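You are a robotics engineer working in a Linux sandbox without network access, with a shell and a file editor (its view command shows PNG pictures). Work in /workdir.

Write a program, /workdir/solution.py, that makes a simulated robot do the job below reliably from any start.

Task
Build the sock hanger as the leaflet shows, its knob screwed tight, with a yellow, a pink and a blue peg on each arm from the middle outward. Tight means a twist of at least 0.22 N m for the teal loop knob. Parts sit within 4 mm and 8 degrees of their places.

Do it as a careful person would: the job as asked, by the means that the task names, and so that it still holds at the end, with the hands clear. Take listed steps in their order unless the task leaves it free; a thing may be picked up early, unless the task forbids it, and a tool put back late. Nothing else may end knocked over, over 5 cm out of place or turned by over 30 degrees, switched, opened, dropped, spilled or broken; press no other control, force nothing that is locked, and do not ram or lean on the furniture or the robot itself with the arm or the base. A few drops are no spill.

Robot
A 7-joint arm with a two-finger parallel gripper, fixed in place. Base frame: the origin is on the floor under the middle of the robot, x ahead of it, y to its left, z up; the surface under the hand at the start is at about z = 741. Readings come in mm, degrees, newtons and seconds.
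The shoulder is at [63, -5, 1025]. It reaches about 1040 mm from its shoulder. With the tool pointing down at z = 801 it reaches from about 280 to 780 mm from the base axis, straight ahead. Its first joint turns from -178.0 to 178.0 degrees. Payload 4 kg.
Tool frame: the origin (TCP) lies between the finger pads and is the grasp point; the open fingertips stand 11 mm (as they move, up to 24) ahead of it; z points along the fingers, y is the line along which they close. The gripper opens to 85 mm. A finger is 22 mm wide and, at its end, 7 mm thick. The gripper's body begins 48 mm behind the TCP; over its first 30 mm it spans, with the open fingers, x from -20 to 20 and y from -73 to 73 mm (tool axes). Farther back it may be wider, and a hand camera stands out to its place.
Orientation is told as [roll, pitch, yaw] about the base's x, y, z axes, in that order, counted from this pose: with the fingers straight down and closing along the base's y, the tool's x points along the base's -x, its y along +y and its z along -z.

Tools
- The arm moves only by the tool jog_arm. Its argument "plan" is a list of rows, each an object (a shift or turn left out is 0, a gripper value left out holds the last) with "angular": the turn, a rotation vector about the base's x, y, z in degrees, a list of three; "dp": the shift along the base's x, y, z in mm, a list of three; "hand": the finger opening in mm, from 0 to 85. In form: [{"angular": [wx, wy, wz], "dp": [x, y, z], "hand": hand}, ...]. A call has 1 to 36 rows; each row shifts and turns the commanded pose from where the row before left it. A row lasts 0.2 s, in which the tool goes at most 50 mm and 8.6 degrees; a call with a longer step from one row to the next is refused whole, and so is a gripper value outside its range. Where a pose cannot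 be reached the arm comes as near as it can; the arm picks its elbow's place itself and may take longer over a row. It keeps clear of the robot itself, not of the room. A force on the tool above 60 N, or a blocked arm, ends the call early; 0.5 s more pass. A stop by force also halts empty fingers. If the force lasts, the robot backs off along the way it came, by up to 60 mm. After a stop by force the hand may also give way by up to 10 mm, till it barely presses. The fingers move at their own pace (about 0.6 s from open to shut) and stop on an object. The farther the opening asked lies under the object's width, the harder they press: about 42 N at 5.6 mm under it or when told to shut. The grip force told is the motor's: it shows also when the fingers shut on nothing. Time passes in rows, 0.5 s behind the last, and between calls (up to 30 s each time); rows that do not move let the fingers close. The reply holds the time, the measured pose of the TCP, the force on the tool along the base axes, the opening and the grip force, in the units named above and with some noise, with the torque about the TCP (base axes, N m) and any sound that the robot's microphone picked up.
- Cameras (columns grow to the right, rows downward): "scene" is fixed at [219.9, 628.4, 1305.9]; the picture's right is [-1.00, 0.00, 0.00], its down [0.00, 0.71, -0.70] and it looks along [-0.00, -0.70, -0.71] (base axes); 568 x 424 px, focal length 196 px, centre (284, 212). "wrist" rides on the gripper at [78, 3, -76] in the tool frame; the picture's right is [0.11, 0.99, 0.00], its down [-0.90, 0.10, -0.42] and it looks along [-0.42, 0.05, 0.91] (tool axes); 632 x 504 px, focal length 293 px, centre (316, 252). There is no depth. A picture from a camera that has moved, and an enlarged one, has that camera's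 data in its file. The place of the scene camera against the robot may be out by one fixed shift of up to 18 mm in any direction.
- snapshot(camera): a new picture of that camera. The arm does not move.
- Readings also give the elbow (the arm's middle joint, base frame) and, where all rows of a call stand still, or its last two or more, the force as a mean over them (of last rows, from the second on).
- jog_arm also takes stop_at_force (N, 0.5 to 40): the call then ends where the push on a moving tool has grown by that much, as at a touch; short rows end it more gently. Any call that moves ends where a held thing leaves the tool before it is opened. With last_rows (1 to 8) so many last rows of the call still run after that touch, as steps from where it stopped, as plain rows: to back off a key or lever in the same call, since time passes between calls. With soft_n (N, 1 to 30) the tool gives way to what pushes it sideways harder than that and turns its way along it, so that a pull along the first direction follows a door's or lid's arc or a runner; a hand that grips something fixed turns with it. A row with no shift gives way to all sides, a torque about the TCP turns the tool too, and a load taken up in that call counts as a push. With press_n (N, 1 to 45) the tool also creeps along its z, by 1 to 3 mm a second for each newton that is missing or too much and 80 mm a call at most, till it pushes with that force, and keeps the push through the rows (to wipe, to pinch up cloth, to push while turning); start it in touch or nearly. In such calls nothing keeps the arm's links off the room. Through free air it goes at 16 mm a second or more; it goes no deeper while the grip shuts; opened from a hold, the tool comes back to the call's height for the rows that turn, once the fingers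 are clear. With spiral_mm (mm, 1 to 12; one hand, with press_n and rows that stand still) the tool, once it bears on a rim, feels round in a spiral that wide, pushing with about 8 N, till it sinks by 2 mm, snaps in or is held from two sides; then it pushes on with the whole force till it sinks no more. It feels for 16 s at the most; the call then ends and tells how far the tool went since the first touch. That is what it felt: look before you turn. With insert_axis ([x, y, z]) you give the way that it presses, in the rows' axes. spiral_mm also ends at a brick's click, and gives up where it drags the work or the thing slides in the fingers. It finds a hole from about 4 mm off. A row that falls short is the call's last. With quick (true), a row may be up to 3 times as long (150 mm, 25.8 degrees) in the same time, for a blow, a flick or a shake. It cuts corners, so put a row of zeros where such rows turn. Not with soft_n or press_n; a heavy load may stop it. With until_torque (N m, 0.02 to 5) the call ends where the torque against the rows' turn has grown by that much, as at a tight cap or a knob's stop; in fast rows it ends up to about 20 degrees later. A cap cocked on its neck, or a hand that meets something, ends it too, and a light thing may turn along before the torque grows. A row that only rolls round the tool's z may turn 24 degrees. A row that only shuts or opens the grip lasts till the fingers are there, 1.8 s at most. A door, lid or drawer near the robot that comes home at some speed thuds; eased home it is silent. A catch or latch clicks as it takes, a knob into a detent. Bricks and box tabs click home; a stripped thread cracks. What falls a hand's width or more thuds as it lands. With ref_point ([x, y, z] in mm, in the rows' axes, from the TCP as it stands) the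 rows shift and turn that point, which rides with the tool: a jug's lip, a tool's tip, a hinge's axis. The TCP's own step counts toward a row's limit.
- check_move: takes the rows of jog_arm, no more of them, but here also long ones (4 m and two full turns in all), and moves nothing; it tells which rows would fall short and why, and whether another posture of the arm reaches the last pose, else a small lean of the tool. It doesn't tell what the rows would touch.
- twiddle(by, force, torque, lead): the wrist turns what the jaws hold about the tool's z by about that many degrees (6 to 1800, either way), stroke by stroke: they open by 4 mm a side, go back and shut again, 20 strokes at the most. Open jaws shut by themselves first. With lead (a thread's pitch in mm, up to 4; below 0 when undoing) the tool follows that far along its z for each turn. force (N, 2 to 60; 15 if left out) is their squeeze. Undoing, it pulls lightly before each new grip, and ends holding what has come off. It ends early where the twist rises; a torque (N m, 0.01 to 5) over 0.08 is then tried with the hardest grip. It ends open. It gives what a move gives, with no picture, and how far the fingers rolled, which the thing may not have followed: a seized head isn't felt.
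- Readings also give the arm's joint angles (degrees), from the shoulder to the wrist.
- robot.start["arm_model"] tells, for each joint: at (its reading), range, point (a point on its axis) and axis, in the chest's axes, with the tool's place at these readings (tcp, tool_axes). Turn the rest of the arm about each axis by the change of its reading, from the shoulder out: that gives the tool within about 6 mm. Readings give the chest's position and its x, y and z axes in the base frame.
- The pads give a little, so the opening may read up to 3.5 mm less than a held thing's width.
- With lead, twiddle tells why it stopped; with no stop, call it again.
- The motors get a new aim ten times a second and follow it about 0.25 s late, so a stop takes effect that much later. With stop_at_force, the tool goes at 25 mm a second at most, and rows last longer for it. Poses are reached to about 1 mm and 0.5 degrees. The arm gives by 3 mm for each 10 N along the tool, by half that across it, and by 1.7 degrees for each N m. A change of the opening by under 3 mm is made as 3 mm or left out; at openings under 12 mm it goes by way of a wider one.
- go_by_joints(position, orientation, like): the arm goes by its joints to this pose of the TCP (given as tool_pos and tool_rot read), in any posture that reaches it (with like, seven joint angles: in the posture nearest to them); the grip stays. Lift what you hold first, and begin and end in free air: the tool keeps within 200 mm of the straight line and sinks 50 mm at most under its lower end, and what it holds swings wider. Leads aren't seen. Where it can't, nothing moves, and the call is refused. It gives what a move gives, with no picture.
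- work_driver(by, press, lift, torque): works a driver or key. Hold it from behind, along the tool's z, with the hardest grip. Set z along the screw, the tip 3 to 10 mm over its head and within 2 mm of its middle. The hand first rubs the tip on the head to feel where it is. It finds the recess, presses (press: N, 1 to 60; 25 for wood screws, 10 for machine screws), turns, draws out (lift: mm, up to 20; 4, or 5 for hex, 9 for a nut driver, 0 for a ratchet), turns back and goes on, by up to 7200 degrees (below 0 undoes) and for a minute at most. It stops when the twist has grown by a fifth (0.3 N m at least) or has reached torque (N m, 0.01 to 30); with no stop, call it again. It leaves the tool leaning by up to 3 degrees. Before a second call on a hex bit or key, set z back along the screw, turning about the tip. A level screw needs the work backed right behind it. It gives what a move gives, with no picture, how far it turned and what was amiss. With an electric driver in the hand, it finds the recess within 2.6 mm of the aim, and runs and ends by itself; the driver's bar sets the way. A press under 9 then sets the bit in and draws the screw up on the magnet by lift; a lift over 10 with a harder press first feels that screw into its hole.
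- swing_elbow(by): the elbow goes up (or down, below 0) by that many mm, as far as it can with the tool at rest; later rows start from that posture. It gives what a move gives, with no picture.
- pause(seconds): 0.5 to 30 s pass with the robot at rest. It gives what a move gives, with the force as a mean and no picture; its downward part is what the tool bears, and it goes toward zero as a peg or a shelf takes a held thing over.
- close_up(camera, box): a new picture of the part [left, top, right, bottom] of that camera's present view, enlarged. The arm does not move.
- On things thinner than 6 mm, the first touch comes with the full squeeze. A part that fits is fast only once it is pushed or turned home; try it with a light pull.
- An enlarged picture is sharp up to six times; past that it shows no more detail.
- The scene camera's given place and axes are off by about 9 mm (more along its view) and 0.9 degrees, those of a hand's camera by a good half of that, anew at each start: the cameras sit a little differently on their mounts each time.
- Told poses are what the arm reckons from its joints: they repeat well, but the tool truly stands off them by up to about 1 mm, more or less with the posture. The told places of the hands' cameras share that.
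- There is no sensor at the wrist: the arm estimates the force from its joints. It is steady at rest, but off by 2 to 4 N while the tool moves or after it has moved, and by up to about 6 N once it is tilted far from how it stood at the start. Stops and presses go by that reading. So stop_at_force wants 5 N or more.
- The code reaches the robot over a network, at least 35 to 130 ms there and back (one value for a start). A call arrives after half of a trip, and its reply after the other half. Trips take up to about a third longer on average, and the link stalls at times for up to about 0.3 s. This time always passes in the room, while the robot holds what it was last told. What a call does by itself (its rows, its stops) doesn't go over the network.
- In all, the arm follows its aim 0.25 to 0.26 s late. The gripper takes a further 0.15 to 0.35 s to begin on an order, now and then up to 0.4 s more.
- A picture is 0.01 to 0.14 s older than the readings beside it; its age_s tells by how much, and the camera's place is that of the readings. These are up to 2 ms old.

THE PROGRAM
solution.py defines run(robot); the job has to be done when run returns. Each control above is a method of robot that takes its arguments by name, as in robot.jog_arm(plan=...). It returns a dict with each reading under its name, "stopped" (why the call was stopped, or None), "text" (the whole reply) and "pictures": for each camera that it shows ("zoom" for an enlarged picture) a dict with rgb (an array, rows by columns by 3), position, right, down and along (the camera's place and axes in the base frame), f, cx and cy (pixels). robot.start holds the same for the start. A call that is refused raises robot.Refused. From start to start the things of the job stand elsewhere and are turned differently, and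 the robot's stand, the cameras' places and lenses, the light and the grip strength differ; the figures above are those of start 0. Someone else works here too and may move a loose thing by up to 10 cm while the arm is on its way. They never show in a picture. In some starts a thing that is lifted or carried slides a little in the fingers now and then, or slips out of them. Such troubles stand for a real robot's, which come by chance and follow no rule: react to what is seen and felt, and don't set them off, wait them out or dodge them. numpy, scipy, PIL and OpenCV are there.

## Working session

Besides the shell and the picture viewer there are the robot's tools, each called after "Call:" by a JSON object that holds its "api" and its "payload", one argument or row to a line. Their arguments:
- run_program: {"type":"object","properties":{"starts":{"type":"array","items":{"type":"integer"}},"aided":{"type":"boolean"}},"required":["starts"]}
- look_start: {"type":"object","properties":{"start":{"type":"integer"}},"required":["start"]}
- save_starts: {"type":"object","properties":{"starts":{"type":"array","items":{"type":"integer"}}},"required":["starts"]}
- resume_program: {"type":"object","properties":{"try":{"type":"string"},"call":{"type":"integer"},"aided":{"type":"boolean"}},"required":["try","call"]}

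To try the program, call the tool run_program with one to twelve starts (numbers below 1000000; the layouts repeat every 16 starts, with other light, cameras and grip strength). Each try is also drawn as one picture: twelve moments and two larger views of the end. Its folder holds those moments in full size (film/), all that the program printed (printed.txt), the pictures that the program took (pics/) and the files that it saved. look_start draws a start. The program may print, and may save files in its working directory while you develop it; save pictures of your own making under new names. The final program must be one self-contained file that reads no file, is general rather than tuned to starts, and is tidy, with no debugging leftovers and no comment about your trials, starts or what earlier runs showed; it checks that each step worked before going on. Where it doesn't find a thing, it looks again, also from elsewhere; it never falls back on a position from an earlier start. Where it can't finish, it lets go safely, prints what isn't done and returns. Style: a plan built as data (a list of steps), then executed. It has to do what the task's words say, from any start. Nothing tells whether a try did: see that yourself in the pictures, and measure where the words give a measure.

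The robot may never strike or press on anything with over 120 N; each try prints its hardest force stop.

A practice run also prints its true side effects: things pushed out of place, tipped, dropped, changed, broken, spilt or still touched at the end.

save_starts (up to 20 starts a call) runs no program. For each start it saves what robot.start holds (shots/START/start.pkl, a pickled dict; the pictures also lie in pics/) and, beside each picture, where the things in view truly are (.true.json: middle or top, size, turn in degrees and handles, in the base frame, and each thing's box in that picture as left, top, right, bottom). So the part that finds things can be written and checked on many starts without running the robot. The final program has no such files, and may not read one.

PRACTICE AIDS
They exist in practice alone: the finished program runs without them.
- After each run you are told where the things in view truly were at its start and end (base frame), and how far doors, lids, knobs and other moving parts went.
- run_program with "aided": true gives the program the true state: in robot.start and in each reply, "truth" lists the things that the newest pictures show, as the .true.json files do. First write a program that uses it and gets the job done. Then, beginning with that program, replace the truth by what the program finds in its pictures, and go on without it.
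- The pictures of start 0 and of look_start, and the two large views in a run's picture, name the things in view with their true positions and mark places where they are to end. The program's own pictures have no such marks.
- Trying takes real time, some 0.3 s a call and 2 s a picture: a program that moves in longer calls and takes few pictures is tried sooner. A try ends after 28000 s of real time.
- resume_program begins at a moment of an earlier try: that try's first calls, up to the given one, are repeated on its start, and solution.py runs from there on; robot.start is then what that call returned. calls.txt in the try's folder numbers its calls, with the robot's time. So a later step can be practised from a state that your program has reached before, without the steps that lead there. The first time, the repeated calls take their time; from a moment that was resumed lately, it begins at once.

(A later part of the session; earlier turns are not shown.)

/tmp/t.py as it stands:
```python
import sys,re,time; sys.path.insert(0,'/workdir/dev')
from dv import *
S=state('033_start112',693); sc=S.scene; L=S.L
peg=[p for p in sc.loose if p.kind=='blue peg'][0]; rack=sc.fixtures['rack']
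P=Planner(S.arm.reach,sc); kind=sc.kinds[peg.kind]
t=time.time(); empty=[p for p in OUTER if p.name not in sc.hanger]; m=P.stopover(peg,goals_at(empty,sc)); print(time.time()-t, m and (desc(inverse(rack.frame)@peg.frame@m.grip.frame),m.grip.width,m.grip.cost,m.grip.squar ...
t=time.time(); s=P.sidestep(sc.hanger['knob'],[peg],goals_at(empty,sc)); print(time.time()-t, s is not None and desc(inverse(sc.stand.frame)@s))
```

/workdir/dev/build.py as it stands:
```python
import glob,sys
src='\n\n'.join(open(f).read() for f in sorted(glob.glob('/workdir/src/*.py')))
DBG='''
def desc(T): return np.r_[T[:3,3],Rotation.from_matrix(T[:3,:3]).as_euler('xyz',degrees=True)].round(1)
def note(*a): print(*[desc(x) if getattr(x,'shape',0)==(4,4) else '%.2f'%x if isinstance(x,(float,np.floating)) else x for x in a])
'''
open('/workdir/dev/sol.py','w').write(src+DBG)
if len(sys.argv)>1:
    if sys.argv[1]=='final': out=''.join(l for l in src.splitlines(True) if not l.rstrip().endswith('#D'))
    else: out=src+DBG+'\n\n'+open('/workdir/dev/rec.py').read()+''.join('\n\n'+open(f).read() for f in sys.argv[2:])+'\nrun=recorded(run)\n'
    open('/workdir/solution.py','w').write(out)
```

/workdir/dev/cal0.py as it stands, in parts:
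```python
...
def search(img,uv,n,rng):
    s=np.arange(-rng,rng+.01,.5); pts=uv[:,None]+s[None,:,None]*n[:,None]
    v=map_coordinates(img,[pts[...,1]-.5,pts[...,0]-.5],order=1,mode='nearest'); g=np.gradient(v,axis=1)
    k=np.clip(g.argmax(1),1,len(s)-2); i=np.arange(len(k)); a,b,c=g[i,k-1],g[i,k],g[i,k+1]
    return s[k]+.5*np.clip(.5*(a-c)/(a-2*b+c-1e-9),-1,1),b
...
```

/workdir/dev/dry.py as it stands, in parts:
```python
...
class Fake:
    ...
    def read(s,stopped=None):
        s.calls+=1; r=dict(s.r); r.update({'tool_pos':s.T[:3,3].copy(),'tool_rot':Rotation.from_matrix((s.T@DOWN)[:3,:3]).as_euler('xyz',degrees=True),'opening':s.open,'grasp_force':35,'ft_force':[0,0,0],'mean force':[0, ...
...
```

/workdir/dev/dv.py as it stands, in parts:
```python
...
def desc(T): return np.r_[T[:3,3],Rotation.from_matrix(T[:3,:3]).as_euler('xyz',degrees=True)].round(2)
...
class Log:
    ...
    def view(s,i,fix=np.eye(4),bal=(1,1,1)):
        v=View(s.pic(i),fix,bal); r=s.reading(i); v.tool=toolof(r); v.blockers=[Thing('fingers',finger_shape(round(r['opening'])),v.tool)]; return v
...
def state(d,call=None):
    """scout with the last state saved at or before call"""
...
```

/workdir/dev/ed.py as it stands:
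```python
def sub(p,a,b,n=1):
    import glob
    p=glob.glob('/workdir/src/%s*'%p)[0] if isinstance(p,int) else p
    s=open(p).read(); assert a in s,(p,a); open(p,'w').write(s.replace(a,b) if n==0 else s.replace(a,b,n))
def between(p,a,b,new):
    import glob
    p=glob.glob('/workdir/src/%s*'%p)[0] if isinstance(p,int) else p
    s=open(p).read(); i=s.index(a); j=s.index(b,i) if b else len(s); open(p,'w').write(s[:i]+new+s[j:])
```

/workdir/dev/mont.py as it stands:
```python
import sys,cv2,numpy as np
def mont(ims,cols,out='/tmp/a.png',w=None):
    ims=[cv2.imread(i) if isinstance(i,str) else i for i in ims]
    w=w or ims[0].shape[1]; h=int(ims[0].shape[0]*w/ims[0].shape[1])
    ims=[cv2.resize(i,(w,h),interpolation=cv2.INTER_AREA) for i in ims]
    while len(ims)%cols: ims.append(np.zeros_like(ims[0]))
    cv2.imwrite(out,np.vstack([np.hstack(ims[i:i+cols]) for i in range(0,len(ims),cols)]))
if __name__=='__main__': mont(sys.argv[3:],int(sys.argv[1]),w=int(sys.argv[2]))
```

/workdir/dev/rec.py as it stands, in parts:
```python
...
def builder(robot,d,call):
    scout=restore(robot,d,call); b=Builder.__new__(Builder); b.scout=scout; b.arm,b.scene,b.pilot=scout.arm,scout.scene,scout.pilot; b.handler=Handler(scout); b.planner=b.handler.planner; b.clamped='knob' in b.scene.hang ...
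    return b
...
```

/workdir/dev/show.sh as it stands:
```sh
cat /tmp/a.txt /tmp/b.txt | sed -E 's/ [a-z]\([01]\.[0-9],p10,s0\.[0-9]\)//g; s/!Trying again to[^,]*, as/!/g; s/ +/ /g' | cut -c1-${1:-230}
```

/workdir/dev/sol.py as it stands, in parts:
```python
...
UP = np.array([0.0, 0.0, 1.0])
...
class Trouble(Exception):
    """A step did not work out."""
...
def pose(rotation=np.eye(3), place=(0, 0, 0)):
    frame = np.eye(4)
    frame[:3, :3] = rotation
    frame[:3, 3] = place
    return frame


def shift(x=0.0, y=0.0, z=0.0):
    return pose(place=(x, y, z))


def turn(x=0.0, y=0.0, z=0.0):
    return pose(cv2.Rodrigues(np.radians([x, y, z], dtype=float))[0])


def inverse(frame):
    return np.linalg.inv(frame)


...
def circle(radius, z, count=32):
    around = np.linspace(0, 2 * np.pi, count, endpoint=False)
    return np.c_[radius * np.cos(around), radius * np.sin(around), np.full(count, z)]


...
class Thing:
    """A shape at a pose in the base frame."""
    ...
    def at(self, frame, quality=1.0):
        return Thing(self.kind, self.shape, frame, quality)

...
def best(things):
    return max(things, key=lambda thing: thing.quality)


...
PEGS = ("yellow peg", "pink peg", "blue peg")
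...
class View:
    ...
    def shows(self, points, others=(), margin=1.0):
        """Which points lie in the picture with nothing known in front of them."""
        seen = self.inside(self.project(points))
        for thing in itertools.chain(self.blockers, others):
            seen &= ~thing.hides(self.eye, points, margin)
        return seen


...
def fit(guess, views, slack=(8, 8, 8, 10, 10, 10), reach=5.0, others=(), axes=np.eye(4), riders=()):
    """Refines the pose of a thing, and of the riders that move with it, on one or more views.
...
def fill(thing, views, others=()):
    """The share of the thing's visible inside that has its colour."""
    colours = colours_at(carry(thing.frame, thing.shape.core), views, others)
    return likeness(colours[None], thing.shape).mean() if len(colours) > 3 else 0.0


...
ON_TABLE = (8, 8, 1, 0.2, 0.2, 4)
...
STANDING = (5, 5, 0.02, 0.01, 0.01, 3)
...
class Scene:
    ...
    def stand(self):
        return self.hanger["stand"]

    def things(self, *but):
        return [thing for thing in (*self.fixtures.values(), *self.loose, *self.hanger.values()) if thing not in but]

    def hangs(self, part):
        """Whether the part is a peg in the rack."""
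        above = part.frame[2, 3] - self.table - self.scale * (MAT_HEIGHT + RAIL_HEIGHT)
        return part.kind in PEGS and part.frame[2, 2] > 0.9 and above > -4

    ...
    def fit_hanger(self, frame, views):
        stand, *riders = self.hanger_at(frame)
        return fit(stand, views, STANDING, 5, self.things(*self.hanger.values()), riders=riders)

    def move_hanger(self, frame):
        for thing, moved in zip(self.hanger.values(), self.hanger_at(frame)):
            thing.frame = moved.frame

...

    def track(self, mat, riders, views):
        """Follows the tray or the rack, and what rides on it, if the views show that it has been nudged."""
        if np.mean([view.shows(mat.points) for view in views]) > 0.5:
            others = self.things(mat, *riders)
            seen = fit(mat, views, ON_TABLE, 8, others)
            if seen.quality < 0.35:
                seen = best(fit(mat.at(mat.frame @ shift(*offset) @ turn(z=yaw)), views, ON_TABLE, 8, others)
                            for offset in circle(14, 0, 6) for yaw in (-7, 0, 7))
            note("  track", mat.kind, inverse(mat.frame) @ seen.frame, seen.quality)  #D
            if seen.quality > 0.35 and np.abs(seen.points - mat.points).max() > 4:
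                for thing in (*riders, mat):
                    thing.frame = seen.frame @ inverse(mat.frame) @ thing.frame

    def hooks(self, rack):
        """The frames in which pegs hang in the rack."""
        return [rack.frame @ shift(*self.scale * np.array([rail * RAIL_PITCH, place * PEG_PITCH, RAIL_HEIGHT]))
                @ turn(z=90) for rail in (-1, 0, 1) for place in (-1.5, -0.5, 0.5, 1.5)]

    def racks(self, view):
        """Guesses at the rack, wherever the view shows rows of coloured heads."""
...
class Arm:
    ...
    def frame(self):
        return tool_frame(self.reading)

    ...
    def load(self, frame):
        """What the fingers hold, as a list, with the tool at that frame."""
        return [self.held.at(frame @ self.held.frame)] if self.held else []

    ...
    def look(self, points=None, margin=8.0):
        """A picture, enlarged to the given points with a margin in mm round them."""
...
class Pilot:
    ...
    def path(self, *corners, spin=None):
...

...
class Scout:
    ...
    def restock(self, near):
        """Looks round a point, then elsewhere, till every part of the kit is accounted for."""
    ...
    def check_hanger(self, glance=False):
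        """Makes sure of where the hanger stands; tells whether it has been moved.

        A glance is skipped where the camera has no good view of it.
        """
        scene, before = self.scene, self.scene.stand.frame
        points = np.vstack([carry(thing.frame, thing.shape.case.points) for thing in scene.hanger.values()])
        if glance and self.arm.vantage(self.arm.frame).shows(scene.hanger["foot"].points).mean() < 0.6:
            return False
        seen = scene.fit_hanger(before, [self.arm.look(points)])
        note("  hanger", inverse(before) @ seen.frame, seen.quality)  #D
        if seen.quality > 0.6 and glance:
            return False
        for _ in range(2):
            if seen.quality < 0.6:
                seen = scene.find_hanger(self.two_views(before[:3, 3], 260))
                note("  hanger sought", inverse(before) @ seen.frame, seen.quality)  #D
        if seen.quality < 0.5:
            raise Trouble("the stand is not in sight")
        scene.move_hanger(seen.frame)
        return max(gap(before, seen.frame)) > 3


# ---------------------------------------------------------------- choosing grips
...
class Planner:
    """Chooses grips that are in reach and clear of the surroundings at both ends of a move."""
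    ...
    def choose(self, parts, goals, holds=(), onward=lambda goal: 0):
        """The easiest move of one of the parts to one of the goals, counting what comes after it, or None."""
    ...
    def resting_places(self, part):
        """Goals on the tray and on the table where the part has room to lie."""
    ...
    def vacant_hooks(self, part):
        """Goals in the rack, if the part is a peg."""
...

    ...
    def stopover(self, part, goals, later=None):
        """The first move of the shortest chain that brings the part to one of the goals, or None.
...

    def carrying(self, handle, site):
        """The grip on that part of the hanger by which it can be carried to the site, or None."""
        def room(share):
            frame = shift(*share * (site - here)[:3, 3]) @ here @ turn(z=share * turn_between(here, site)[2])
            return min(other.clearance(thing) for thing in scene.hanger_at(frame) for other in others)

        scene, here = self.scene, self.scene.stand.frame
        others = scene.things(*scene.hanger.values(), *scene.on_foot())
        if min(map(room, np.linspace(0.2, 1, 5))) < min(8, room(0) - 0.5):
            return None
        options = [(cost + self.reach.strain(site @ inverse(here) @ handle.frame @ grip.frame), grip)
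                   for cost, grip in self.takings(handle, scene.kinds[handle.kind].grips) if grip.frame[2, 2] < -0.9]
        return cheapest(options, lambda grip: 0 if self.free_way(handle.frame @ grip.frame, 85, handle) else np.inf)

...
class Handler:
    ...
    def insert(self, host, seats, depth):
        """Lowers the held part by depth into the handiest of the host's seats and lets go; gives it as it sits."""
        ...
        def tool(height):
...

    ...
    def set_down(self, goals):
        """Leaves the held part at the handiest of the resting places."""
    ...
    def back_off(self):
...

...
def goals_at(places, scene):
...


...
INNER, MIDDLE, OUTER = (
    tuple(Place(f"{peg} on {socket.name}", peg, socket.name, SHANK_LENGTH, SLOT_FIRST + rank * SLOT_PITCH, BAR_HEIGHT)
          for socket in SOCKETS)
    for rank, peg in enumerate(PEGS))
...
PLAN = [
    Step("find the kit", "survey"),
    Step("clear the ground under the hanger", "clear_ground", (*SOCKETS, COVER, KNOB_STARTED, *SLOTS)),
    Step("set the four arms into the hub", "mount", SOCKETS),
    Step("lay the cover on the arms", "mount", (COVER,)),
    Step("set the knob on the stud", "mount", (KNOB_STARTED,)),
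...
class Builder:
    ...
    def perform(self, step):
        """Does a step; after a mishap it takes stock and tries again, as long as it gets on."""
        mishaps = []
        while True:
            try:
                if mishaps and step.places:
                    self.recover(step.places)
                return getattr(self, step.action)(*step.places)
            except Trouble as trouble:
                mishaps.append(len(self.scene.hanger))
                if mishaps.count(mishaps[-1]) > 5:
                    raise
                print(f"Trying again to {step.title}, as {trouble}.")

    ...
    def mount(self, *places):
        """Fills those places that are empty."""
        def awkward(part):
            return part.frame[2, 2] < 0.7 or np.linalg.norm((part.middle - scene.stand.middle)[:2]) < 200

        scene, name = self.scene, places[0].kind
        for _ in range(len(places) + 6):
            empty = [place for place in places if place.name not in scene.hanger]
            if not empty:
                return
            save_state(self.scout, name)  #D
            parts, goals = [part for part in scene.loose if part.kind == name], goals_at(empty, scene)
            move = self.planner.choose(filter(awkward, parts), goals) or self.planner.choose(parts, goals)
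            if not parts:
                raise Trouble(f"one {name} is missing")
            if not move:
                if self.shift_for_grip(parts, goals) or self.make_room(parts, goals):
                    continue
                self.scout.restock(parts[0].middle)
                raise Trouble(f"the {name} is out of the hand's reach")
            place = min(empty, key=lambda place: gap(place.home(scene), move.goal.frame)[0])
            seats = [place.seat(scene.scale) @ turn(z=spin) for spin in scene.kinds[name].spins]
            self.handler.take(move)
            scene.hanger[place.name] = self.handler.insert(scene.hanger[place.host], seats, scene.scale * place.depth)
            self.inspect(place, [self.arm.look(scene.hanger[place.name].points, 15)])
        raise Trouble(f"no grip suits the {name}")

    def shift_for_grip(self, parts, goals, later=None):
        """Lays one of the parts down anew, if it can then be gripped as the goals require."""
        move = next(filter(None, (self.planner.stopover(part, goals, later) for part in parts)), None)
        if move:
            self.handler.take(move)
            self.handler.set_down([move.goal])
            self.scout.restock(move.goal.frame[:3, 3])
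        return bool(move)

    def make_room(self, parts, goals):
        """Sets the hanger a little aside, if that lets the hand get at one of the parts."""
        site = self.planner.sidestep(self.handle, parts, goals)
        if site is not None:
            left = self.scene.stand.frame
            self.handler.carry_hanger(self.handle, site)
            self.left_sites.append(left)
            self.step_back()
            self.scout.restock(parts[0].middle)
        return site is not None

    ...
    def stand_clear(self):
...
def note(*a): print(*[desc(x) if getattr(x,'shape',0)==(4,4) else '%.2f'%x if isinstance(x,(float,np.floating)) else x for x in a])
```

View /tmp/m.png

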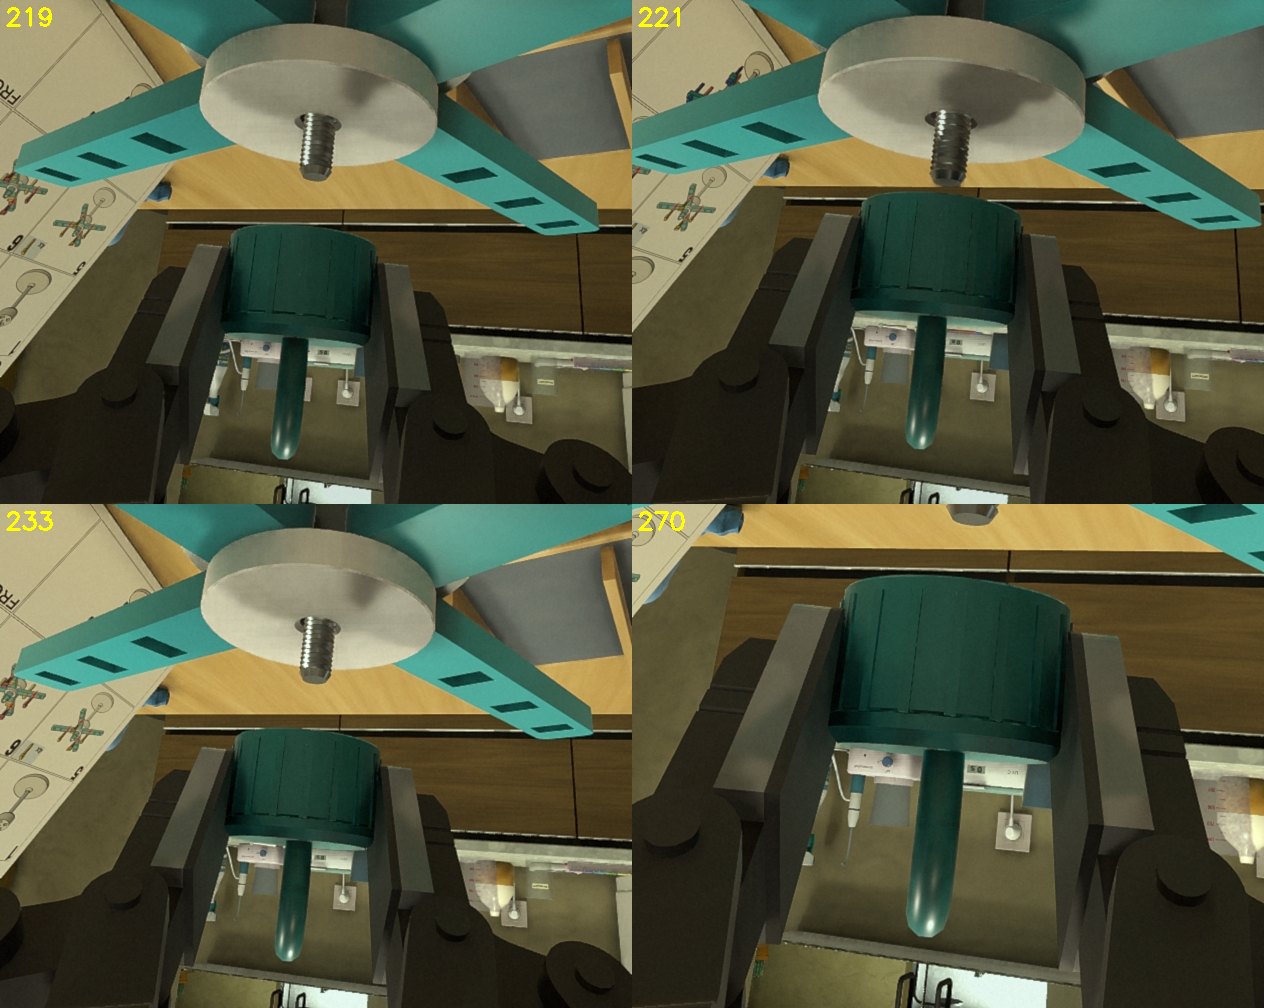

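```bash
cd /workdir && cat > dev/t86.py <<'EOF'
import glob,re,numpy as np
def nums(s): return np.array([float(x) for x in re.findall(r'-?\d+\.?\d*',s)])
rows=[]
for f in sorted(glob.glob('/workdir/runs/0[23]*_start*/out.txt')):
    run=f.split('/')[-2]
    if int(run[:3])<28: continue
    L=open(f).read().splitlines(); i=0
    while i<len(L):
        if ' take knob' in L[i]:
            g=nums(re.findall(r'\[([^\]]*)\]',L[i])[2]); j=i+1; stirs=0; tries=0; down=None; hs=[]; setd=False
            while j<len(L) and ' take ' not in L[j] and 'sighting' not in L[j]:
                l=L[j]
                if 'stir' in l: stirs+=1
                if 'entered 3.5' in l: tries+=1
                if 'set down' in l: setd=True
                if re.search(r'\]\s+(hanger|host) ',l): hs.append(nums(re.findall(r'\[([^\]]*)\]',l)[1])[:2])
                if re.search(r'\]\s+down ',l): down=nums(re.findall(r'\[([^\]]*)\]',l)[1])
                j+=1
            if tries: rows.append((g[4],run,tries,stirs,None if down is None else np.hypot(*down[:2]).round(1),np.linalg.norm(np.sum(hs,0)).round(1),setd))
            i=j
        else: i+=1
import collections
by=collections.defaultdict(list)
for r in rows: by[round(r[0])].append(r)
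for k,v in sorted(by.items()):
    print(k,len(v),'tries',collections.Counter(r[2] for r in v),'stirs',collections.Counter(r[3] for r in v),'off',np.round(np.percentile([r[4] for r in v if r[4] is not None],[50,90,100]),1),'shift',np.round(np.percentile([r[5] for r in v],[50,90]),1))
for r in rows:
    if r[2]>1: print(r)
EOF
python3 dev/t86.py; grep -n "def stir" -A14 src/40_arm.py; grep -n "def knob_kind" -A25 src/15_kinds.py
```

```text
-53 3 tries Counter({1: 3}) stirs Counter({1: 2, 0: 1}) off [1.4 2.  2.1] shift [0.8 1. ]
-35 1 tries Counter({1: 1}) stirs Counter({2: 1}) off [0.3 0.3 0.3] shift [0.7 0.7]
-24 13 tries Counter({1: 13}) stirs Counter({0: 12, 2: 1}) off [0.8 2.5 2.8] shift [0.3 0.9]
-12 6 tries Counter({1: 6}) stirs Counter({0: 6}) off [0.8 1.4 1.5] shift [0.7 1.8]
12 8 tries Counter({1: 8}) stirs Counter({0: 8}) off [1.  1.5 1.9] shift [1.6 2.4]
24 3 tries Counter({1: 3}) stirs Counter({1: 2, 0: 1}) off [0.6 1.1 1.2] shift [0.5 0.8]
35 23 tries Counter({1: 23}) stirs Counter({1: 13, 0: 7, 2: 3}) off [1.4 2.  2.4] shift [1.3 2.1]
45 14 tries Counter({1: 11, 2: 2, 4: 1}) stirs Counter({0: 6, 1: 3, 3: 2, 2: 1, 4: 1, 8: 1}) off [1.7 2.8 3.1] shift [1.3 2.8]
53 4 tries Counter({1: 2, 3: 2}) stirs Counter({1: 2, 6: 2}) off [2.  2.7 2.9] shift [2.2 3. ]
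(np.float64(53.0), '030_start75', 3, 6, np.float64(2.2), np.float64(3.3), False)
(np.float64(53.0), '031_start91', 3, 6, np.float64(2.9), np.float64(2.1), False)
(np.float64(45.0), '036_start103', 2, 4, np.float64(2.3), np.float64(1.1), False)
(np.float64(45.0), '036_start115', 4, 8, None, np.float64(0.4), True)
(np.float64(45.0), '036_start115', 2, 3, np.float64(2.9), np.float64(3.5), False)
172:    def stir(self, radius):
173-        """Feels round in a level spiral, keeping the push that the hand has, and ends in its middle."""
174-        spiral = [carry(turn(z=360 * done), (radius * min(1, done / 2), 0, 0)) for done in np.linspace(0.1, 3, 30)]
175-        self.follow([shift(*offset) @ self.frame for offset in spiral] + [self.frame])
176-
177-    def press(self, floor, free):
178-        """Pushes down, at most to the floor, then takes the push off; tells whether it met a firm stop."""
179-        push = 0.0
180-        for _ in range(40):
181-            height = self.frame[2, 3]
182-            self.follow([shift(z=-1.2) @ self.frame])
183-            push, sunk = (self.force - free)[2], height - self.frame[2, 3]
184-            if push > 16 or (push > 8 and sunk < 0.6) or self.frame[2, 3] < floor:
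185-                break
186-        note("  pressed", _, self.frame[2, 3] - floor, push)  #D
129:def knob_kind(scale):
130-    width, length = 2 * scale * KNOB_RADIUS, scale * (LOOP_HEIGHT + LOOP_RADIUS + LOOP_WIRE)
131-    lying, firm, holds = turn(y=90), [], []
132-    for spin in ALL_ROUND:
133-        firm += grips(turn(z=spin) @ shift(z=4), width, (0, 12, 24))
134-        for z, cost in ((2, 0), (6, 0.5)):
135-            firm += grips(turn(z=spin) @ shift(-5, 0, z), width, STEEP, cost)
136-        holds += grips(turn(z=spin) @ shift(-5, 0, 10), width, (*STEEP, 62), 2)
137-        for past, z, cost in ((10, 10, 0), (4, 10, 1.5), (4, 16, 2)):
138-            holds += grips(turn(z=spin) @ shift(past, 0, z) @ inverse(lying), width, BOTH_WAYS, cost)
139-        floor = turn(z=spin) @ shift(10, 0, 10) @ inverse(lying)
140-        holds += askew(grips(floor, width, FEW_WAYS, CHANCY), floor, scale * KNOB_HEIGHT + 12, (20,))
141-        for past, aside in ((9, 0), (4, 0), (4, -6), (4, 6)):
142-            ends = turn(z=spin) @ shift(past, aside, length / 2) @ inverse(lying) @ turn(z=90)
143-            holds += grips(ends, length, (0,), 2 + abs(aside) / 6)
144-    rests = [(turn(), 28)] + [(lying @ turn(z=spin), 22) for spin in (0, 60, 120)]
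145-    twins = [turn(z=spin) for spin in (36, 72, 108, 144)]
146-    lies = [Lie(turn(), turn()), Lie(lying, lying, 2)]
147-    rolls = tuple(turn(z=spin) for spin in range(0, 180, 15))
148-    return Kind(knob_shape(scale), rests, 15, twins, ALL_ROUND, firm, holds, lies, rolls=rolls)
149-
150-
151-def peg_kind(scale, colour):
152-    thickness, width, length = scale * HEAD_THICKNESS, scale * HEAD_WIDTH, scale * (HEAD_HEIGHT + SHANK_LENGTH)
153-    lying = turn(y=90)
154-    firm = grips(turn(z=90) @ shift(z=2.5), thickness, BOTH_WAYS) + grips(shift(z=2.5), width, BOTH_WAYS, 1)
```

```bash
cd /workdir && cat > dev/t87.py <<'EOF'
from dv import *
import re
def nums(s): return np.array([float(x) for x in re.findall(r'-?\d+\.?\d*',s)])
def fr(v): return pose(Rotation.from_euler('xyz',v[3:],degrees=True).as_matrix(),v[:3])
for f in sorted(glob.glob('/workdir/runs/03*_start*/out.txt'))[int(sys.argv[1])::2]:
    run=f.split('/')[-2]
    if run[:3] in ('034','035'): continue
    L=open(f).read().splitlines(); take=None
    for l in L:
        m=re.match(r'\[(\d+)\]',l)
        if not m: continue
        c=int(m.group(1)); br=re.findall(r'\[([^\]]*)\]',l)
        if ' take ' in l: take=(c,nums(br[2])) if 'take knob' in l else None; hosts=[]
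        if take and ' host ' in l: hosts.append(c)
        if take and re.search(r'\]\s+down ',l):
            try: S=state(run,take[0])
            except Exception as e: print(run,e); break
            sc=S.scene; v=S.v(c); g=fr(take[1])
            k=Thing('knob',sc.kinds['knob'].shape,v.tool@inverse(g))
            k=best(fit(k.at(k.frame@r),[v],(3,.7,.7,1.5,6,.5),3,sc.things(),v.tool) for r in sc.kinds['knob'].rolls[::2])
            k=fit(k,[v],(3,.7,.7,1.5,6,.5),3,sc.things(),v.tool)
            d=k.frame[:3,3]-v.eye; el=np.degrees(np.arctan2(-d[2],np.hypot(*d[:2]))); d[2]=0; d/=np.linalg.norm(d); ax=np.array([d,np.cross(UP,d),UP])
            w=S.v(hosts[-1]); w.blockers.append(k.at(w.tool@inverse(v.tool)@k.frame))
            stand,*riders=sc.hanger.values(); oth=sc.things(*sc.hanger.values(),*[p for p in sc.loose if p.kind=='knob'])
            out=[ax@(stand.frame[:3,3]-k.frame[:3,3])*[1,1,0]]
            for sl in (STANDING,(5,5,1,.01,.01,3)):
                s=fit(stand,[w],sl,5,oth,riders=riders); o=ax@(s.frame[:3,3]-k.frame[:3,3]); o[2]=s.frame[2,3]-stand.frame[2,3]; out.append(o)
            print('%4.0f el %3.0f %-13s'%(take[1][4],el,run),'prior %5.1f %5.1f'%tuple(out[0][:2]),' fixed %5.1f %5.1f'%tuple(out[1][:2]),' free %5.1f %5.1f %5.1f'%tuple(out[2]),flush=True)
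            take=None
EOF
cd dev && (timeout 560 python3 t87.py 0 > /tmp/a.txt 2>&1 & sleep 2; timeout 560 python3 t87.py 1 >/tmp/b.txt 2>&1; wait; cat /tmp/a.txt /tmp/b.txt | sort -n)
```

```text
 -53 el  81 033_start114  prior  -1.2   0.6  fixed  -1.0  -0.1  free  -1.0  -0.0   0.4
 -53 el  82 031_start82   prior  -0.0  -0.8  fixed  -0.1  -0.8  free  -0.2  -0.8   0.3
 -24 el  71 036_start120  prior   1.0   0.3  fixed   0.2   0.2  free   0.2   0.2   0.1
 -24 el  72 031_start88   prior   0.3  -0.4  fixed   0.5  -0.4  free   0.4  -0.4   0.7
 -24 el  72 032_start104  prior   0.3  -0.2  fixed   0.3   0.1  free   0.3   0.1  -0.1
 -24 el  74 033_start120  prior  -1.4  -0.5  fixed  -2.2  -0.2  free  -2.2  -0.2   0.4
 -24 el  75 030_start79   prior  -0.8  -0.2  fixed  -1.3   0.1  free  -1.3   0.1   0.1
 -24 el  75 033_start111  prior   0.9  -0.4  fixed   0.5  -0.7  free   0.5  -0.6   0.6
 -24 el  75 036_start111  prior   0.3   0.1  fixed   0.4  -0.1  free   0.4  -0.1   0.4
 -24 el  76 031_start95   prior   0.9   0.0  fixed   0.3   0.2  free   0.3   0.2  -0.1
 -24 el  77 031_start79   prior   0.6   0.3  fixed   0.5   0.3  free   0.5   0.2   0.0
 -12 el  61 031_start89   prior   1.0  -0.3  fixed   0.8  -0.0  free   0.9  -0.1  -0.2
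 -12 el  63 031_start94   prior   0.5  -1.2  fixed   0.2  -0.0  free   0.4  -0.1  -0.5
 -12 el  63 032_start105  prior   1.1  -0.6  fixed   0.9  -0.3  free   0.9  -0.3  -0.2
 -12 el  68 033_start116  prior   1.4   0.7  fixed   0.9   0.4  free   0.7   0.4   0.9
  12 el  41 030_start84   prior   0.4   0.4  fixed   1.9  -0.2  free   1.9  -0.2  -0.1
  12 el  41 033_start112  prior   1.0   0.7  fixed   0.6  -0.0  free   0.9   0.1  -0.5
  12 el  42 032_start100  prior  -0.2   0.2  fixed   1.0  -0.1  free   0.9  -0.1   0.2
  12 el  44 031_start96   prior   0.8  -0.2  fixed   0.9  -0.1  free   0.7  -0.2   0.2
  24 el  31 032_start98   prior  -0.0   0.6  fixed   0.3  -0.3  free   1.1  -0.2  -0.7
  24 el  32 033_start110  prior   0.1   0.5  fixed   0.4   0.2  free   0.9  -0.0  -0.5
  35 el  16 036_start117  prior  -0.1  -0.3  fixed   1.6   0.3  free   1.4   0.3   0.1
  35 el  17 030_start83   prior   0.8  -0.1  fixed   1.3  -0.3  free   1.7  -0.4  -0.3
  35 el  17 033_start117  prior   0.6  -0.3  fixed   1.4  -0.2  free   1.6  -0.1  -0.1
  35 el  18 030_start80   prior   0.9  -0.1  fixed   0.5  -0.2  free   1.1  -0.3  -0.4
  35 el  19 031_start93   prior   1.3  -0.7  fixed   1.5  -0.1  free   0.8   0.0   0.4
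  35 el  19 032_start101  prior   0.7  -0.3  fixed   2.1  -0.0  free   2.0  -0.0   0.0
  35 el  19 032_start106  prior   0.8   0.1  fixed   1.5  -0.4  free   1.1  -0.3   0.3
  35 el  19 033_start109  prior   0.4  -0.9  fixed   0.8   0.0  free   0.3   0.1   0.3
  35 el  20 030_start74   prior   1.2   0.0  fixed   2.5   0.1  free   1.7   0.2   0.5
  35 el  20 030_start81   prior   0.6   0.1  fixed   2.1  -0.2  free   1.4  -0.0   0.5
  35 el  21 030_start77   prior   0.8  -0.6  fixed   1.0  -0.2  free   1.1  -0.2  -0.0
  35 el  22 030_start85   prior   0.5  -0.2  fixed   2.1  -0.0  free   1.8  -0.0   0.2
  35 el  22 031_start90   prior   1.0   0.0  fixed   1.5   0.0  free   2.0  -0.1  -0.4
  35 el  22 031_start92   prior   0.2   0.1  fixed   1.5   0.1  free   1.1   0.1   0.3
  35 el  22 032_start108  prior   0.0  -0.2  fixed   0.8  -0.4  free   0.4  -0.3   0.3
  35 el  22 033_start113  prior   0.5   0.2  fixed   0.5   0.1  free   0.9   0.1  -0.3
  35 el  23 030_start76   prior  -0.4  -0.2  fixed   1.4  -0.0  free   0.7   0.2   0.5
  45 el   9 032_start103  prior   1.2   0.0  fixed   4.0  -0.2  free   3.3  -0.2   0.3
  45 el   9 033_start119  prior   1.2  -0.2  fixed   1.3  -0.3  free   0.6  -0.4   0.3
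  45 el   9 036_start103  prior   0.7   0.2  fixed   2.7  -0.1  free   2.1  -0.1   0.2
  45 el  10 032_start102  prior   0.7   0.6  fixed   0.4  -0.7  free  -1.8  -0.4   1.0
  45 el  10 033_start118  prior   0.1  -0.2  fixed   0.9  -0.6  free   0.4  -0.5   0.2
  45 el  10 036_start118  prior   0.7  -0.2  fixed   0.3  -0.9  free  -1.7  -0.7   0.9
  45 el  12 030_start86   prior   0.1  -0.4  fixed   0.7   0.1  free   0.4   0.1   0.2
  45 el  12 033_start115  prior   0.4  -0.6  fixed   1.8   0.1  free   0.5  -0.3   0.6
  45 el  13 032_start99   prior   4.3  -1.4  fixed   1.9   0.1  free   6.2   0.1  -1.5
  45 el  13 036_start115  prior  -0.0  -0.5  fixed   3.4  -0.2  free   1.9  -0.5   0.7
  45 el  14 031_start87   prior   0.7  -0.0  fixed   2.2  -0.5  free   0.9  -0.4   0.6
  53 el   3 031_start91   prior   0.7  -0.2  fixed   2.9   0.9  free  -0.5  -0.1   1.0
  53 el   4 030_start75   prior  -0.6  -0.1  fixed   2.5   1.3  free  -0.9   0.1   1.0
  53 el   4 032_start107  prior  -0.3   0.2  fixed   1.8  -0.6  free   0.4  -0.2   0.4
```

```bash
cd /workdir && for k in arm cover; do sed "s/take knob/take $k/; s/rows.append((g\[4\]/rows.append((el(g)/; s/^rows=\[\]/from scipy.spatial.transform import Rotation as R\ndef el(g): return 10*round(np.degrees(np.arcsin(-R.from_euler('xyz',g[3:],degrees=True).apply([-.42,.05,.9])[2]))\/10)\nrows=[]/" dev/t86.py > /tmp/t.py; echo $k; python3 /tmp/t.py | cut -c1-200; done; grep -n "^def \|^class " src/00_head.py; grep -n "def look" -A22 src/40_arm.py
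```

```text
arm
0 13 tries Counter({1: 11, 2: 1, 4: 1}) stirs Counter({0: 8, 5: 1, 3: 1, 2: 1, 1: 1, 10: 1}) off [  1.2  59.9 125.6] shift [1.5 2.4]
30 16 tries Counter({1: 15, 4: 1}) stirs Counter({0: 14, 2: 1, 1: 1}) off [0.5 0.8 0.8] shift [1.2 2.3]
40 36 tries Counter({1: 36}) stirs Counter({0: 33, 1: 3}) off [0.4 1.1 1.6] shift [1.2 2.1]
50 88 tries Counter({1: 88}) stirs Counter({0: 83, 1: 5}) off [0.4 0.9 1.5] shift [0.7 1.6]
60 145 tries Counter({1: 145}) stirs Counter({0: 136, 1: 9}) off [0.4 0.7 1.3] shift [0.8 1.8]
80 15 tries Counter({1: 15}) stirs Counter({0: 15}) off [0.5 1.  1.3] shift [0.5 1.1]
(0, '029_start71', 2, 5, np.float64(74.2), np.float64(8.7), True)
(30, '031_start95', 4, 2, np.float64(0.7), np.float64(0.2), False)
(0, '033_start113', 4, 10, np.float64(2.6), np.float64(1.6), True)
cover
40 4 tries Counter({1: 4}) stirs Counter({1: 3, 0: 1}) off [0.7 1.5 1.7] shift [1.  1.5]
50 9 tries Counter({1: 9}) stirs Counter({0: 5, 1: 4}) off [0.9 1.2 1.4] shift [0.5 2.1]
70 11 tries Counter({1: 11}) stirs Counter({0: 11}) off [0.4 1.  1.1] shift [0.7 1.1]
80 50 tries Counter({1: 50}) stirs Counter({0: 50}) off [0.5 0.8 0.9] shift [0.6 1.2]
26:class Trouble(Exception):
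32:def pose(rotation=np.eye(3), place=(0, 0, 0)):
39:def shift(x=0.0, y=0.0, z=0.0):
43:def turn(x=0.0, y=0.0, z=0.0):
47:def inverse(frame):
51:def carry(frame, points):
55:def unit(vectors):
59:def turn_between(start, end):
64:def gap(start, end):
69:def angle(a, b):
73:def swing(a, b):
78:def bearing(vector):
82:def wrap(degrees):
86:def slant(degrees):
91:def yaw_between(start, end):
239:    def look(self, points=None, margin=8.0):
240-        """A picture, enlarged to the given points with a margin in mm round them."""
241-        whole = self.vantage(self.frame)
242-        middle, size = whole.size / 2, whole.size
243-        if points is not None:
244-            pixels = np.clip(whole.project(points), 0, whole.size)
245-            border = margin * whole.focus / max(carry(inverse(whole.frame), points)[:, 2].min(), 80)
246-            size = whole.size * np.clip(((np.ptp(pixels, axis=0) + 2 * border) / whole.size).max(), 1 / 6, 1)
247-            middle = np.clip((pixels.min(0) + pixels.max(0)) / 2, size / 2, whole.size - size / 2)
248-        corners = np.r_[middle - size / 2, middle + size / 2].round().astype(int).tolist()
249-        view = View(self.robot.close_up(camera="wrist", box=corners)["pictures"]["zoom"], self.fix, self.balance)
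250-        view.tool = view.told @ inverse(self.mount)
251-        view.blockers = self.vantage(view.tool).blockers
252-        return view
```

```bash
cd /workdir && cp -r src /tmp/src_036 && sed -n 1,62p src/20_vision.py; cat dev/ed.py
```

```text
# ---------------------------------------------------------------- pictures and model fitting

# Hue in degrees, its tolerances down and up, and the saturations between which a colour starts to count.
# Pink turns violet where it is overexposed.
COLOURS = {"teal": (155, 43, 43, 0.13, 0.28), "blue": (223, 15, 15, 0.12, 0.30), "pink": (343, 45, 16, 0.10, 0.24)}


def hsv_planes(rgb):
    return cv2.split(cv2.cvtColor(np.asarray(rgb, np.float32), cv2.COLOR_RGB2HSV))


def likeness(rgb, shape, rare=False):
    """How well each pixel of an image agrees with a shape's colour, from 0 to 1.

    Wood can be nearly yellow, so where that colour should be rare it has to stand out.
    """
    colour, (hue, saturation, value) = shape.colour, hsv_planes(rgb)
    if colour == "any":
        return np.ones_like(hue)
    if colour == "white":
        return np.clip((0.36 - saturation) / 0.16, 0, 1) * np.clip((value - 70) / 70, 0, 1)
    if colour == "dark":
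        return np.clip((42 - saturation * (value + 40)) / 16, 0, 1) * np.clip((205 - value) / 45, 0, 1)
    if colour == "yellow":
        depth = saturation * hue * (np.abs(hue - 49) < 17)
        return np.clip((depth - max(20, np.percentile(depth, 92) if rare else 0)) / 6, 0, 1)
    centre, down, up, dull, vivid = COLOURS[colour]
    off = wrap(hue - centre - shape.tint)
    return (np.clip(1 + np.minimum(down + off, up - off) / 11, 0, 1)
            * np.clip((saturation - dull) / (vivid - dull), 0, 1) * np.clip((value - 10) / 15, 0, 1))


def learn_tint(shape, colours):
    """Shifts the hue expected of a shape half way to that of the colours that come near it."""
    if shape.colour in COLOURS and len(colours):
        hue, saturation, _ = hsv_planes(colours[None])
        off = wrap(hue - COLOURS[shape.colour][0])
        near = (np.abs(off) < 35) & (saturation > 0.12)
        shape.tint = np.median(off[near]) / 2 if near.any() else 0.0


class View:
    """A picture with its pinhole camera; fix corrects the camera's told pose."""

    def __init__(self, picture, fix=np.eye(4), balance=(1, 1, 1)):
        left, _, right = np.linalg.svd(np.stack([picture[key] for key in ("right", "down", "along")], 1))
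        self.told = pose(left @ right, picture["position"])
        self.raw = np.asarray(picture["rgb"], np.float32)
        self.size = np.array(self.raw.shape[1::-1])
        self.focus = picture["f"]
        self.centre = np.array([picture["cx"], picture["cy"]]) - 0.5
        self.tool = None
        self.blockers = []
        self.correct(fix, balance)

    def correct(self, fix, balance):
        self.frame, self.rgb, self.blurs = self.told @ fix, self.raw * np.float32(balance), {}

    @property
    def eye(self):
        return self.frame[:3, 3]

def sub(p,a,b,n=1):
    import glob
    p=glob.glob('/workdir/src/%s*'%p)[0] if isinstance(p,int) else p
    s=open(p).read(); assert a in s,(p,a); open(p,'w').write(s.replace(a,b) if n==0 else s.replace(a,b,n))
def between(p,a,b,new):
    import glob
    p=glob.glob('/workdir/src/%s*'%p)[0] if isinstance(p,int) else p
    s=open(p).read(); i=s.index(a); j=s.index(b,i) if b else len(s); open(p,'w').write(s[:i]+new+s[j:])
```

```bash
cd /workdir && python3 - <<'EOF'
import sys; sys.path.insert(0,'dev')
from ed import *
sub(20,'''    @property
    def eye(self):
        return self.frame[:3, 3]
''','''    @property
    def eye(self):
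        return self.frame[:3, 3]

    def tempered(self, expected, seen):
        """The frame of a thing of known height; the flatter the view, the less it tells of a small shift along it."""
        along = self.frame[:3, 2] * (1, 1, 0)
        return shift(*np.clip((expected - seen)[:3, 3] @ along, -4, 4) * along) @ seen
''')
sub(70,'''            scene.move_hanger(seen.frame)
        elif seen.quality > 0.6:
            host.frame = seen.frame
''','''            scene.move_hanger(view.tempered(host.frame, seen.frame))
        elif seen.quality > 0.6:
            host.frame = view.tempered(host.frame, seen.frame)
''')
sub(60,'''        seen = scene.fit_hanger(before, [self.arm.look(points)])
        note("  hanger", inverse(before) @ seen.frame, seen.quality)  #D
''','''        view = self.arm.look(points)
        seen = scene.fit_hanger(before, [view])
        note("  hanger", inverse(before) @ seen.frame, seen.quality)  #D
        seen.frame = view.tempered(before, seen.frame)
''')
between(30,'''    def track(self, mat, riders, views):''','''    def hooks(self, rack):''','''    def track(self, mat, riders, views):
        """Follows the tray or the rack, and what rides on it, if the views show that it has been nudged."""
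        def merit(guess):
            pegs = [peg.at(guess.frame @ inverse(mat.frame) @ peg.frame) for peg in riders if peg.kind in PEGS]
            return guess.quality + np.mean([fill(peg, views, [guess]) - 0.6 for peg in pegs] or [0]) / 3

        if np.mean([view.shows(mat.points) for view in views]) > 0.5:
            others = self.things(mat, *riders)
            seen = fit(mat, views, ON_TABLE, 8, others)
            for offsets in (circle(14, 0, 6), circle(30, 0, 12)):
                if merit(seen) < 0.35:
                    guesses = (mat.frame @ shift(*offset) @ turn(z=yaw) for offset in offsets for yaw in (-7, 0, 7))
                    seen = max(seen, *(fit(mat.at(frame), views, ON_TABLE, 8, others) for frame in guesses), key=merit)
            note("  track", mat.kind, inverse(mat.frame) @ seen.frame, seen.quality, merit(seen))  #D
            if merit(seen) > 0.35 and np.abs(seen.points - mat.points).max() > 4:
                for thing in (*riders, mat):
                    thing.frame = seen.frame @ inverse(mat.frame) @ thing.frame

''')
sub(65,'''    def carrying(self, handle, site):''','''    def giving_way(self, parts):
        """The move that takes the nearest other loose part well away from these, or None."""
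        def distance(frame):
            return min(np.linalg.norm((frame[:3, 3] - part.middle)[:2]) for part in parts)

        near = [other for other in self.scene.loose if other not in parts and distance(other.frame) < 90]
        for other in sorted(near, key=lambda other: distance(other.frame)):
            goals = self.vacant_hooks(other) + self.resting_places(other)
            move = self.choose([other], [goal for goal in goals if distance(goal.settled) > 110])
            if move:
                return move
        return None

    def carrying(self, handle, site):''')
between(80,'''    def shift_for_grip(''','''    def make_room(''','''    def lay_aside(self, move):
        """Makes the move, if there is one."""
        if move:
            self.handler.take(move)
            self.handler.set_down([move.goal])
            self.scout.restock(move.goal.frame[:3, 3])
        return bool(move)

    def shift_for_grip(self, parts, goals, later=None):
        """Lays one of the parts down anew, if it can then be gripped as the goals require."""
        return any(self.lay_aside(self.planner.stopover(part, goals, later)) for part in parts)

''')
sub(80,'''                self.scout.restock(parts[0].middle)
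                raise Trouble(f"the {name} is out of the hand's reach")''','''                if not self.lay_aside(self.planner.giving_way(parts)):
                    self.scout.restock(parts[0].middle)
                raise Trouble(f"the {name} is out of the hand's reach")''')
EOF
cat > dev/t88.py <<'EOF'
from dv import *
import re,time
sol.note=lambda *a: print(*[desc(x) if getattr(x,'shape',0)==(4,4) else round(x,2) if isinstance(x,float) else x for x in a])
def calls(run):
    return [int(m.group(1)) for l in open('/workdir/runs/%s/out.txt'%run) for m in [re.match(r'\[(\d+)\]\s+track rack',l)] if m]
for run,sel,st in (('036_start120',slice(2,14),757),('036_start115',slice(0,12,2),None)):
    for c in calls(run)[sel]:
        S=state(run,min(c,st or c)); sc=S.scene
        views=[S.v(i) for i in [p for p in S.L.pics if p<=c][-2:]]
        sc.track(sc.fixtures['rack'],list(filter(sc.hangs,sc.loose)),views)
S=state('036_start117',490); sc=S.scene
P=Planner(S.arm.reach,sc)
peg=[p for p in sc.loose if not sc.hangs(p)][0]
goals=goals_at([pl for pl in INNER if pl.name not in sc.hanger],sc)
for i in range(6):
    t=time.time(); m=P.stopover(peg,goals); print('stopover',bool(m),time.time()-t)
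    if m: break
    m=P.giving_way([peg]); print(m and (m.part.kind,desc(m.part.frame),desc(m.goal.frame),m.cost),time.time()-t)
    if not m: break
    m.part.frame=m.goal.settled
EOF
cd dev && timeout 560 python3 t88.py 2>&1 | cut -c1-200; cat x_res.py
```

```text
  track rack [ 0.19 -0.66 -0.01 -0.04 -0.04  0.04] 0.44718802 0.5750108
  track rack [-0.24 -0.88  0.03  0.07  0.01 -0.05] 0.43653053 0.5584908
  track rack [-28.74  -5.88  -0.03  -0.07  -0.04  -8.36] 0.5009076 0.63302994
  track rack [-28.67  -5.89  -0.17  -0.06  -0.03  -8.38] 0.45402467 0.57865995
  track rack [-29.17  -5.63  -0.07  -0.02  -0.07  -8.33] 0.4533721 0.5855987
  track rack [-29.18  -6.62   0.17   0.     0.08  -8.39] 0.5040602 0.62432325
  track rack [-29.16  -5.76   0.43  -0.05  -0.02  -8.33] 0.4602241 0.5919915
  track rack [-29.01  -5.76  -0.23  -0.08  -0.08  -8.35] 0.44610277 0.5792317
  track rack [-29.3   -5.63  -0.12  -0.03  -0.07  -8.34] 0.4551178 0.58684254
  track rack [-29.14  -6.4    0.32   0.01   0.08  -8.37] 0.49294442 0.6133419
  track rack [-28.83  -5.89   0.2   -0.05  -0.03  -8.34] 0.46239713 0.5944625
  track rack [-29.08  -7.31   0.16  -0.1   -0.02  -8.3 ] 0.4912013 0.5358456
  track rack [-0.37  0.14 -0.07 -0.04 -0.    0.04] 0.44885468 0.5497414
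  track rack [-0.55  0.5   0.09 -0.14 -0.05  0.05] 0.4731083 0.6060098
  track rack [-0.67  0.58  0.28 -0.13 -0.08 -0.01] 0.48820472 0.49
  track rack [ 0.01 -4.55 -0.01 -0.04 -0.01  0.  ] 0.38412726 0.38
  track rack [-0.12 -0.58  0.15  0.01  0.04 -0.04] 0.41781747 0.5511508
stopover False 2.8764288425445557
('pink peg', array([516.37, -82.42, 815.55,   0.06,   0.1 , -95.39]), array([682.28, -49.9 , 815.79,   0.06,   0.1 , -95.39]), np.float64(0.0)) 3.0862512588500977
stopover False 2.7327561378479004
('blue peg', array([520.87, -34.67, 815.63,   0.06,   0.1 , -95.39]), array([ 673.27, -145.41,  815.63,    0.06,    0.1 ,  -95.39]), np.float64(0.0)) 2.9140522480010986
stopover True 13.961714744567871
def run(robot):
    b=builder(robot,'033_start112',661)
    try:
        for step in PLAN[8:]: b.perform(step)
        print('The hanger is built.')
    except Trouble as t: print('Stopped',t)
    b.stand_clear()
```

```bash
cd /workdir && python3 - <<'EOF'
import sys; sys.path.insert(0,'dev')
from ed import *
sub(30,'if merit(seen) < 0.35:','if merit(seen) < 0.45:')
sub(80,'mishaps.count(mishaps[-1]) > 5','mishaps.count(mishaps[-1]) > 8')
EOF
cat > dev/x_res.py <<'EOF'
def run(robot):
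    import pickle
    cases=[('036_start117',463,6),('036_start120',829,7)]
    def off(c):
        L=pickle.load(open('/workdir/runs/%s/log.pkl'%c[0],'rb')); i=c[1]
        while 'tool_pos' not in L[i][2]: i-=1
        return np.linalg.norm(np.array(L[i][2]['tool_pos'])-robot.start['tool_pos'])
    run,call,k=min(cases,key=off)
    b=builder(robot,run,call)
    try:
        if k==7: b.handler.back_off()
        for step in PLAN[k:]: b.perform(step)
        print('The hanger is built.')
    except Trouble as t: print('Stopped',t)
    b.stand_clear()
EOF
grep -n "def builder" -A16 dev/rec.py; cat dev/build.py
(python3 dev/dry2.py 0 1 0 1 2 3 4 5 6 7 >/tmp/a.txt 2>&1 & sleep 2; python3 dev/dry2.py 0 1 8 9 10 11 12 13 14 15 >/tmp/b.txt 2>&1; wait; sh dev/show.sh) | cut -c1-160 | tail -20
```

```text
43:def builder(robot,d,call):
44-    scout=restore(robot,d,call); b=Builder.__new__(Builder); b.scout=scout; b.arm,b.scene,b.pilot=scout.arm,scout.scene,scout.pilot; b.handler=Handler(scout); b.planner=b.handler.planner; b.clamped='knob' in b.scene.hanger; b.left_sites=[]
45-    return b
46-def truth(*names):
47-    for t in REC.truth or ():
48-        if any(n in t['name'] for n in names): note('   TRUTH',{k:v for k,v in t.items() if k not in('box','boxes')})
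import glob,sys
src='\n\n'.join(open(f).read() for f in sorted(glob.glob('/workdir/src/*.py')))
DBG='''
def desc(T): return np.r_[T[:3,3],Rotation.from_matrix(T[:3,:3]).as_euler('xyz',degrees=True)].round(1)
def note(*a): print(*[desc(x) if getattr(x,'shape',0)==(4,4) else '%.2f'%x if isinstance(x,(float,np.floating)) else x for x in a])
'''
open('/workdir/dev/sol.py','w').write(src+DBG)
if len(sys.argv)>1:
    if sys.argv[1]=='final': out=''.join(l for l in src.splitlines(True) if not l.rstrip().endswith('#D'))
    else: out=src+DBG+'\n\n'+open('/workdir/dev/rec.py').read()+''.join('\n\n'+open(f).read() for f in sys.argv[2:])+'\nrun=recorded(run)\n'
    open('/workdir/solution.py','w').write(out)
0/0 ok 10s short 0
1/0 ok 9s short 0 k(0.6,p5,s0.0)
2/0 ok 11s short 0 a(1.3,p2.5,s0.1) a(4.0,p10,s0.0) DOWN[493 586 777 0 0 -4]
3/0 ok 10s short 0 a(0.8,p2.5,s0.0) a(0.8,p3.5,s0.0) a(3.0,p10,s0.0) b(8.3,p10,s0.0)
4/0 ok 20s short 0 DOWN[637 168 750 0 0 -5] a(0.0,p7,s0.0) a(1.4,p2.5,s0.0) DOWN[518 508 786 0 0 -5]
5/0 ok 12s short 0 DOWN[ 565 506 776 -174 90 0]
6/0 ok 14s short 0 DOWN[554 257 742 82 0 43] a(2.0,p10,s0.0) k(1.0,p7,s0.0) b(2.6,p10,s0.0)
7/0 ok 9s short 0 a(0.0,p3.5,s0.0)
8/0 ok 11s short 0 a(0.1,p2.5,s0.0) a(0.1,p2.5,s0.0) a(2.9,p10,s0.0) DOWN[459 553 787 0 0 -28]
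9/0 ok 10s short 0 a(0.0,p2.5,s0.0) a(3.0,p10,s0.0) DOWN[478 538 768 0 0 -16]
10/0 ok 30s short 0 a(0.1,p7,s0.0) a(2.9,p10,s0.0) DOWN[477 470 776 0 0 -4] k(15.0,p10,s0.7) DOWN[503 365 757 64 90 0] DOWN[549 483 766 94 90 0]
11/0 ok 15s short 0 a(3.5,p10,s0.0) DOWN[470 600 778 0 0 31] DOWN[538 578 767 131 -90 0]
12/0 ok 15s short 0 DOWN[ 547 83 762 90 60 -177] a(0.1,p7,s0.0)
13/0 ok 12s short 0 a(0.3,p2.5,s0.0) DOWN[461 544 785 0 0 7] DOWN[461 544 785 0 0 7] p(0.3,p10,s1.0)
14/0 ok 12s short 0 a(2.7,p10,s0.2) DOWN[550 559 776 0 0 176] a(3.1,p10,s0.0)
15/0 ok 10s short 0 a(3.4,p10,s0.0) DOWN[492 625 776 0 0 17]
```

```bash
cd /workdir && python3 dev/build.py dev dev/x_res.py
```

```text
(no output)
```

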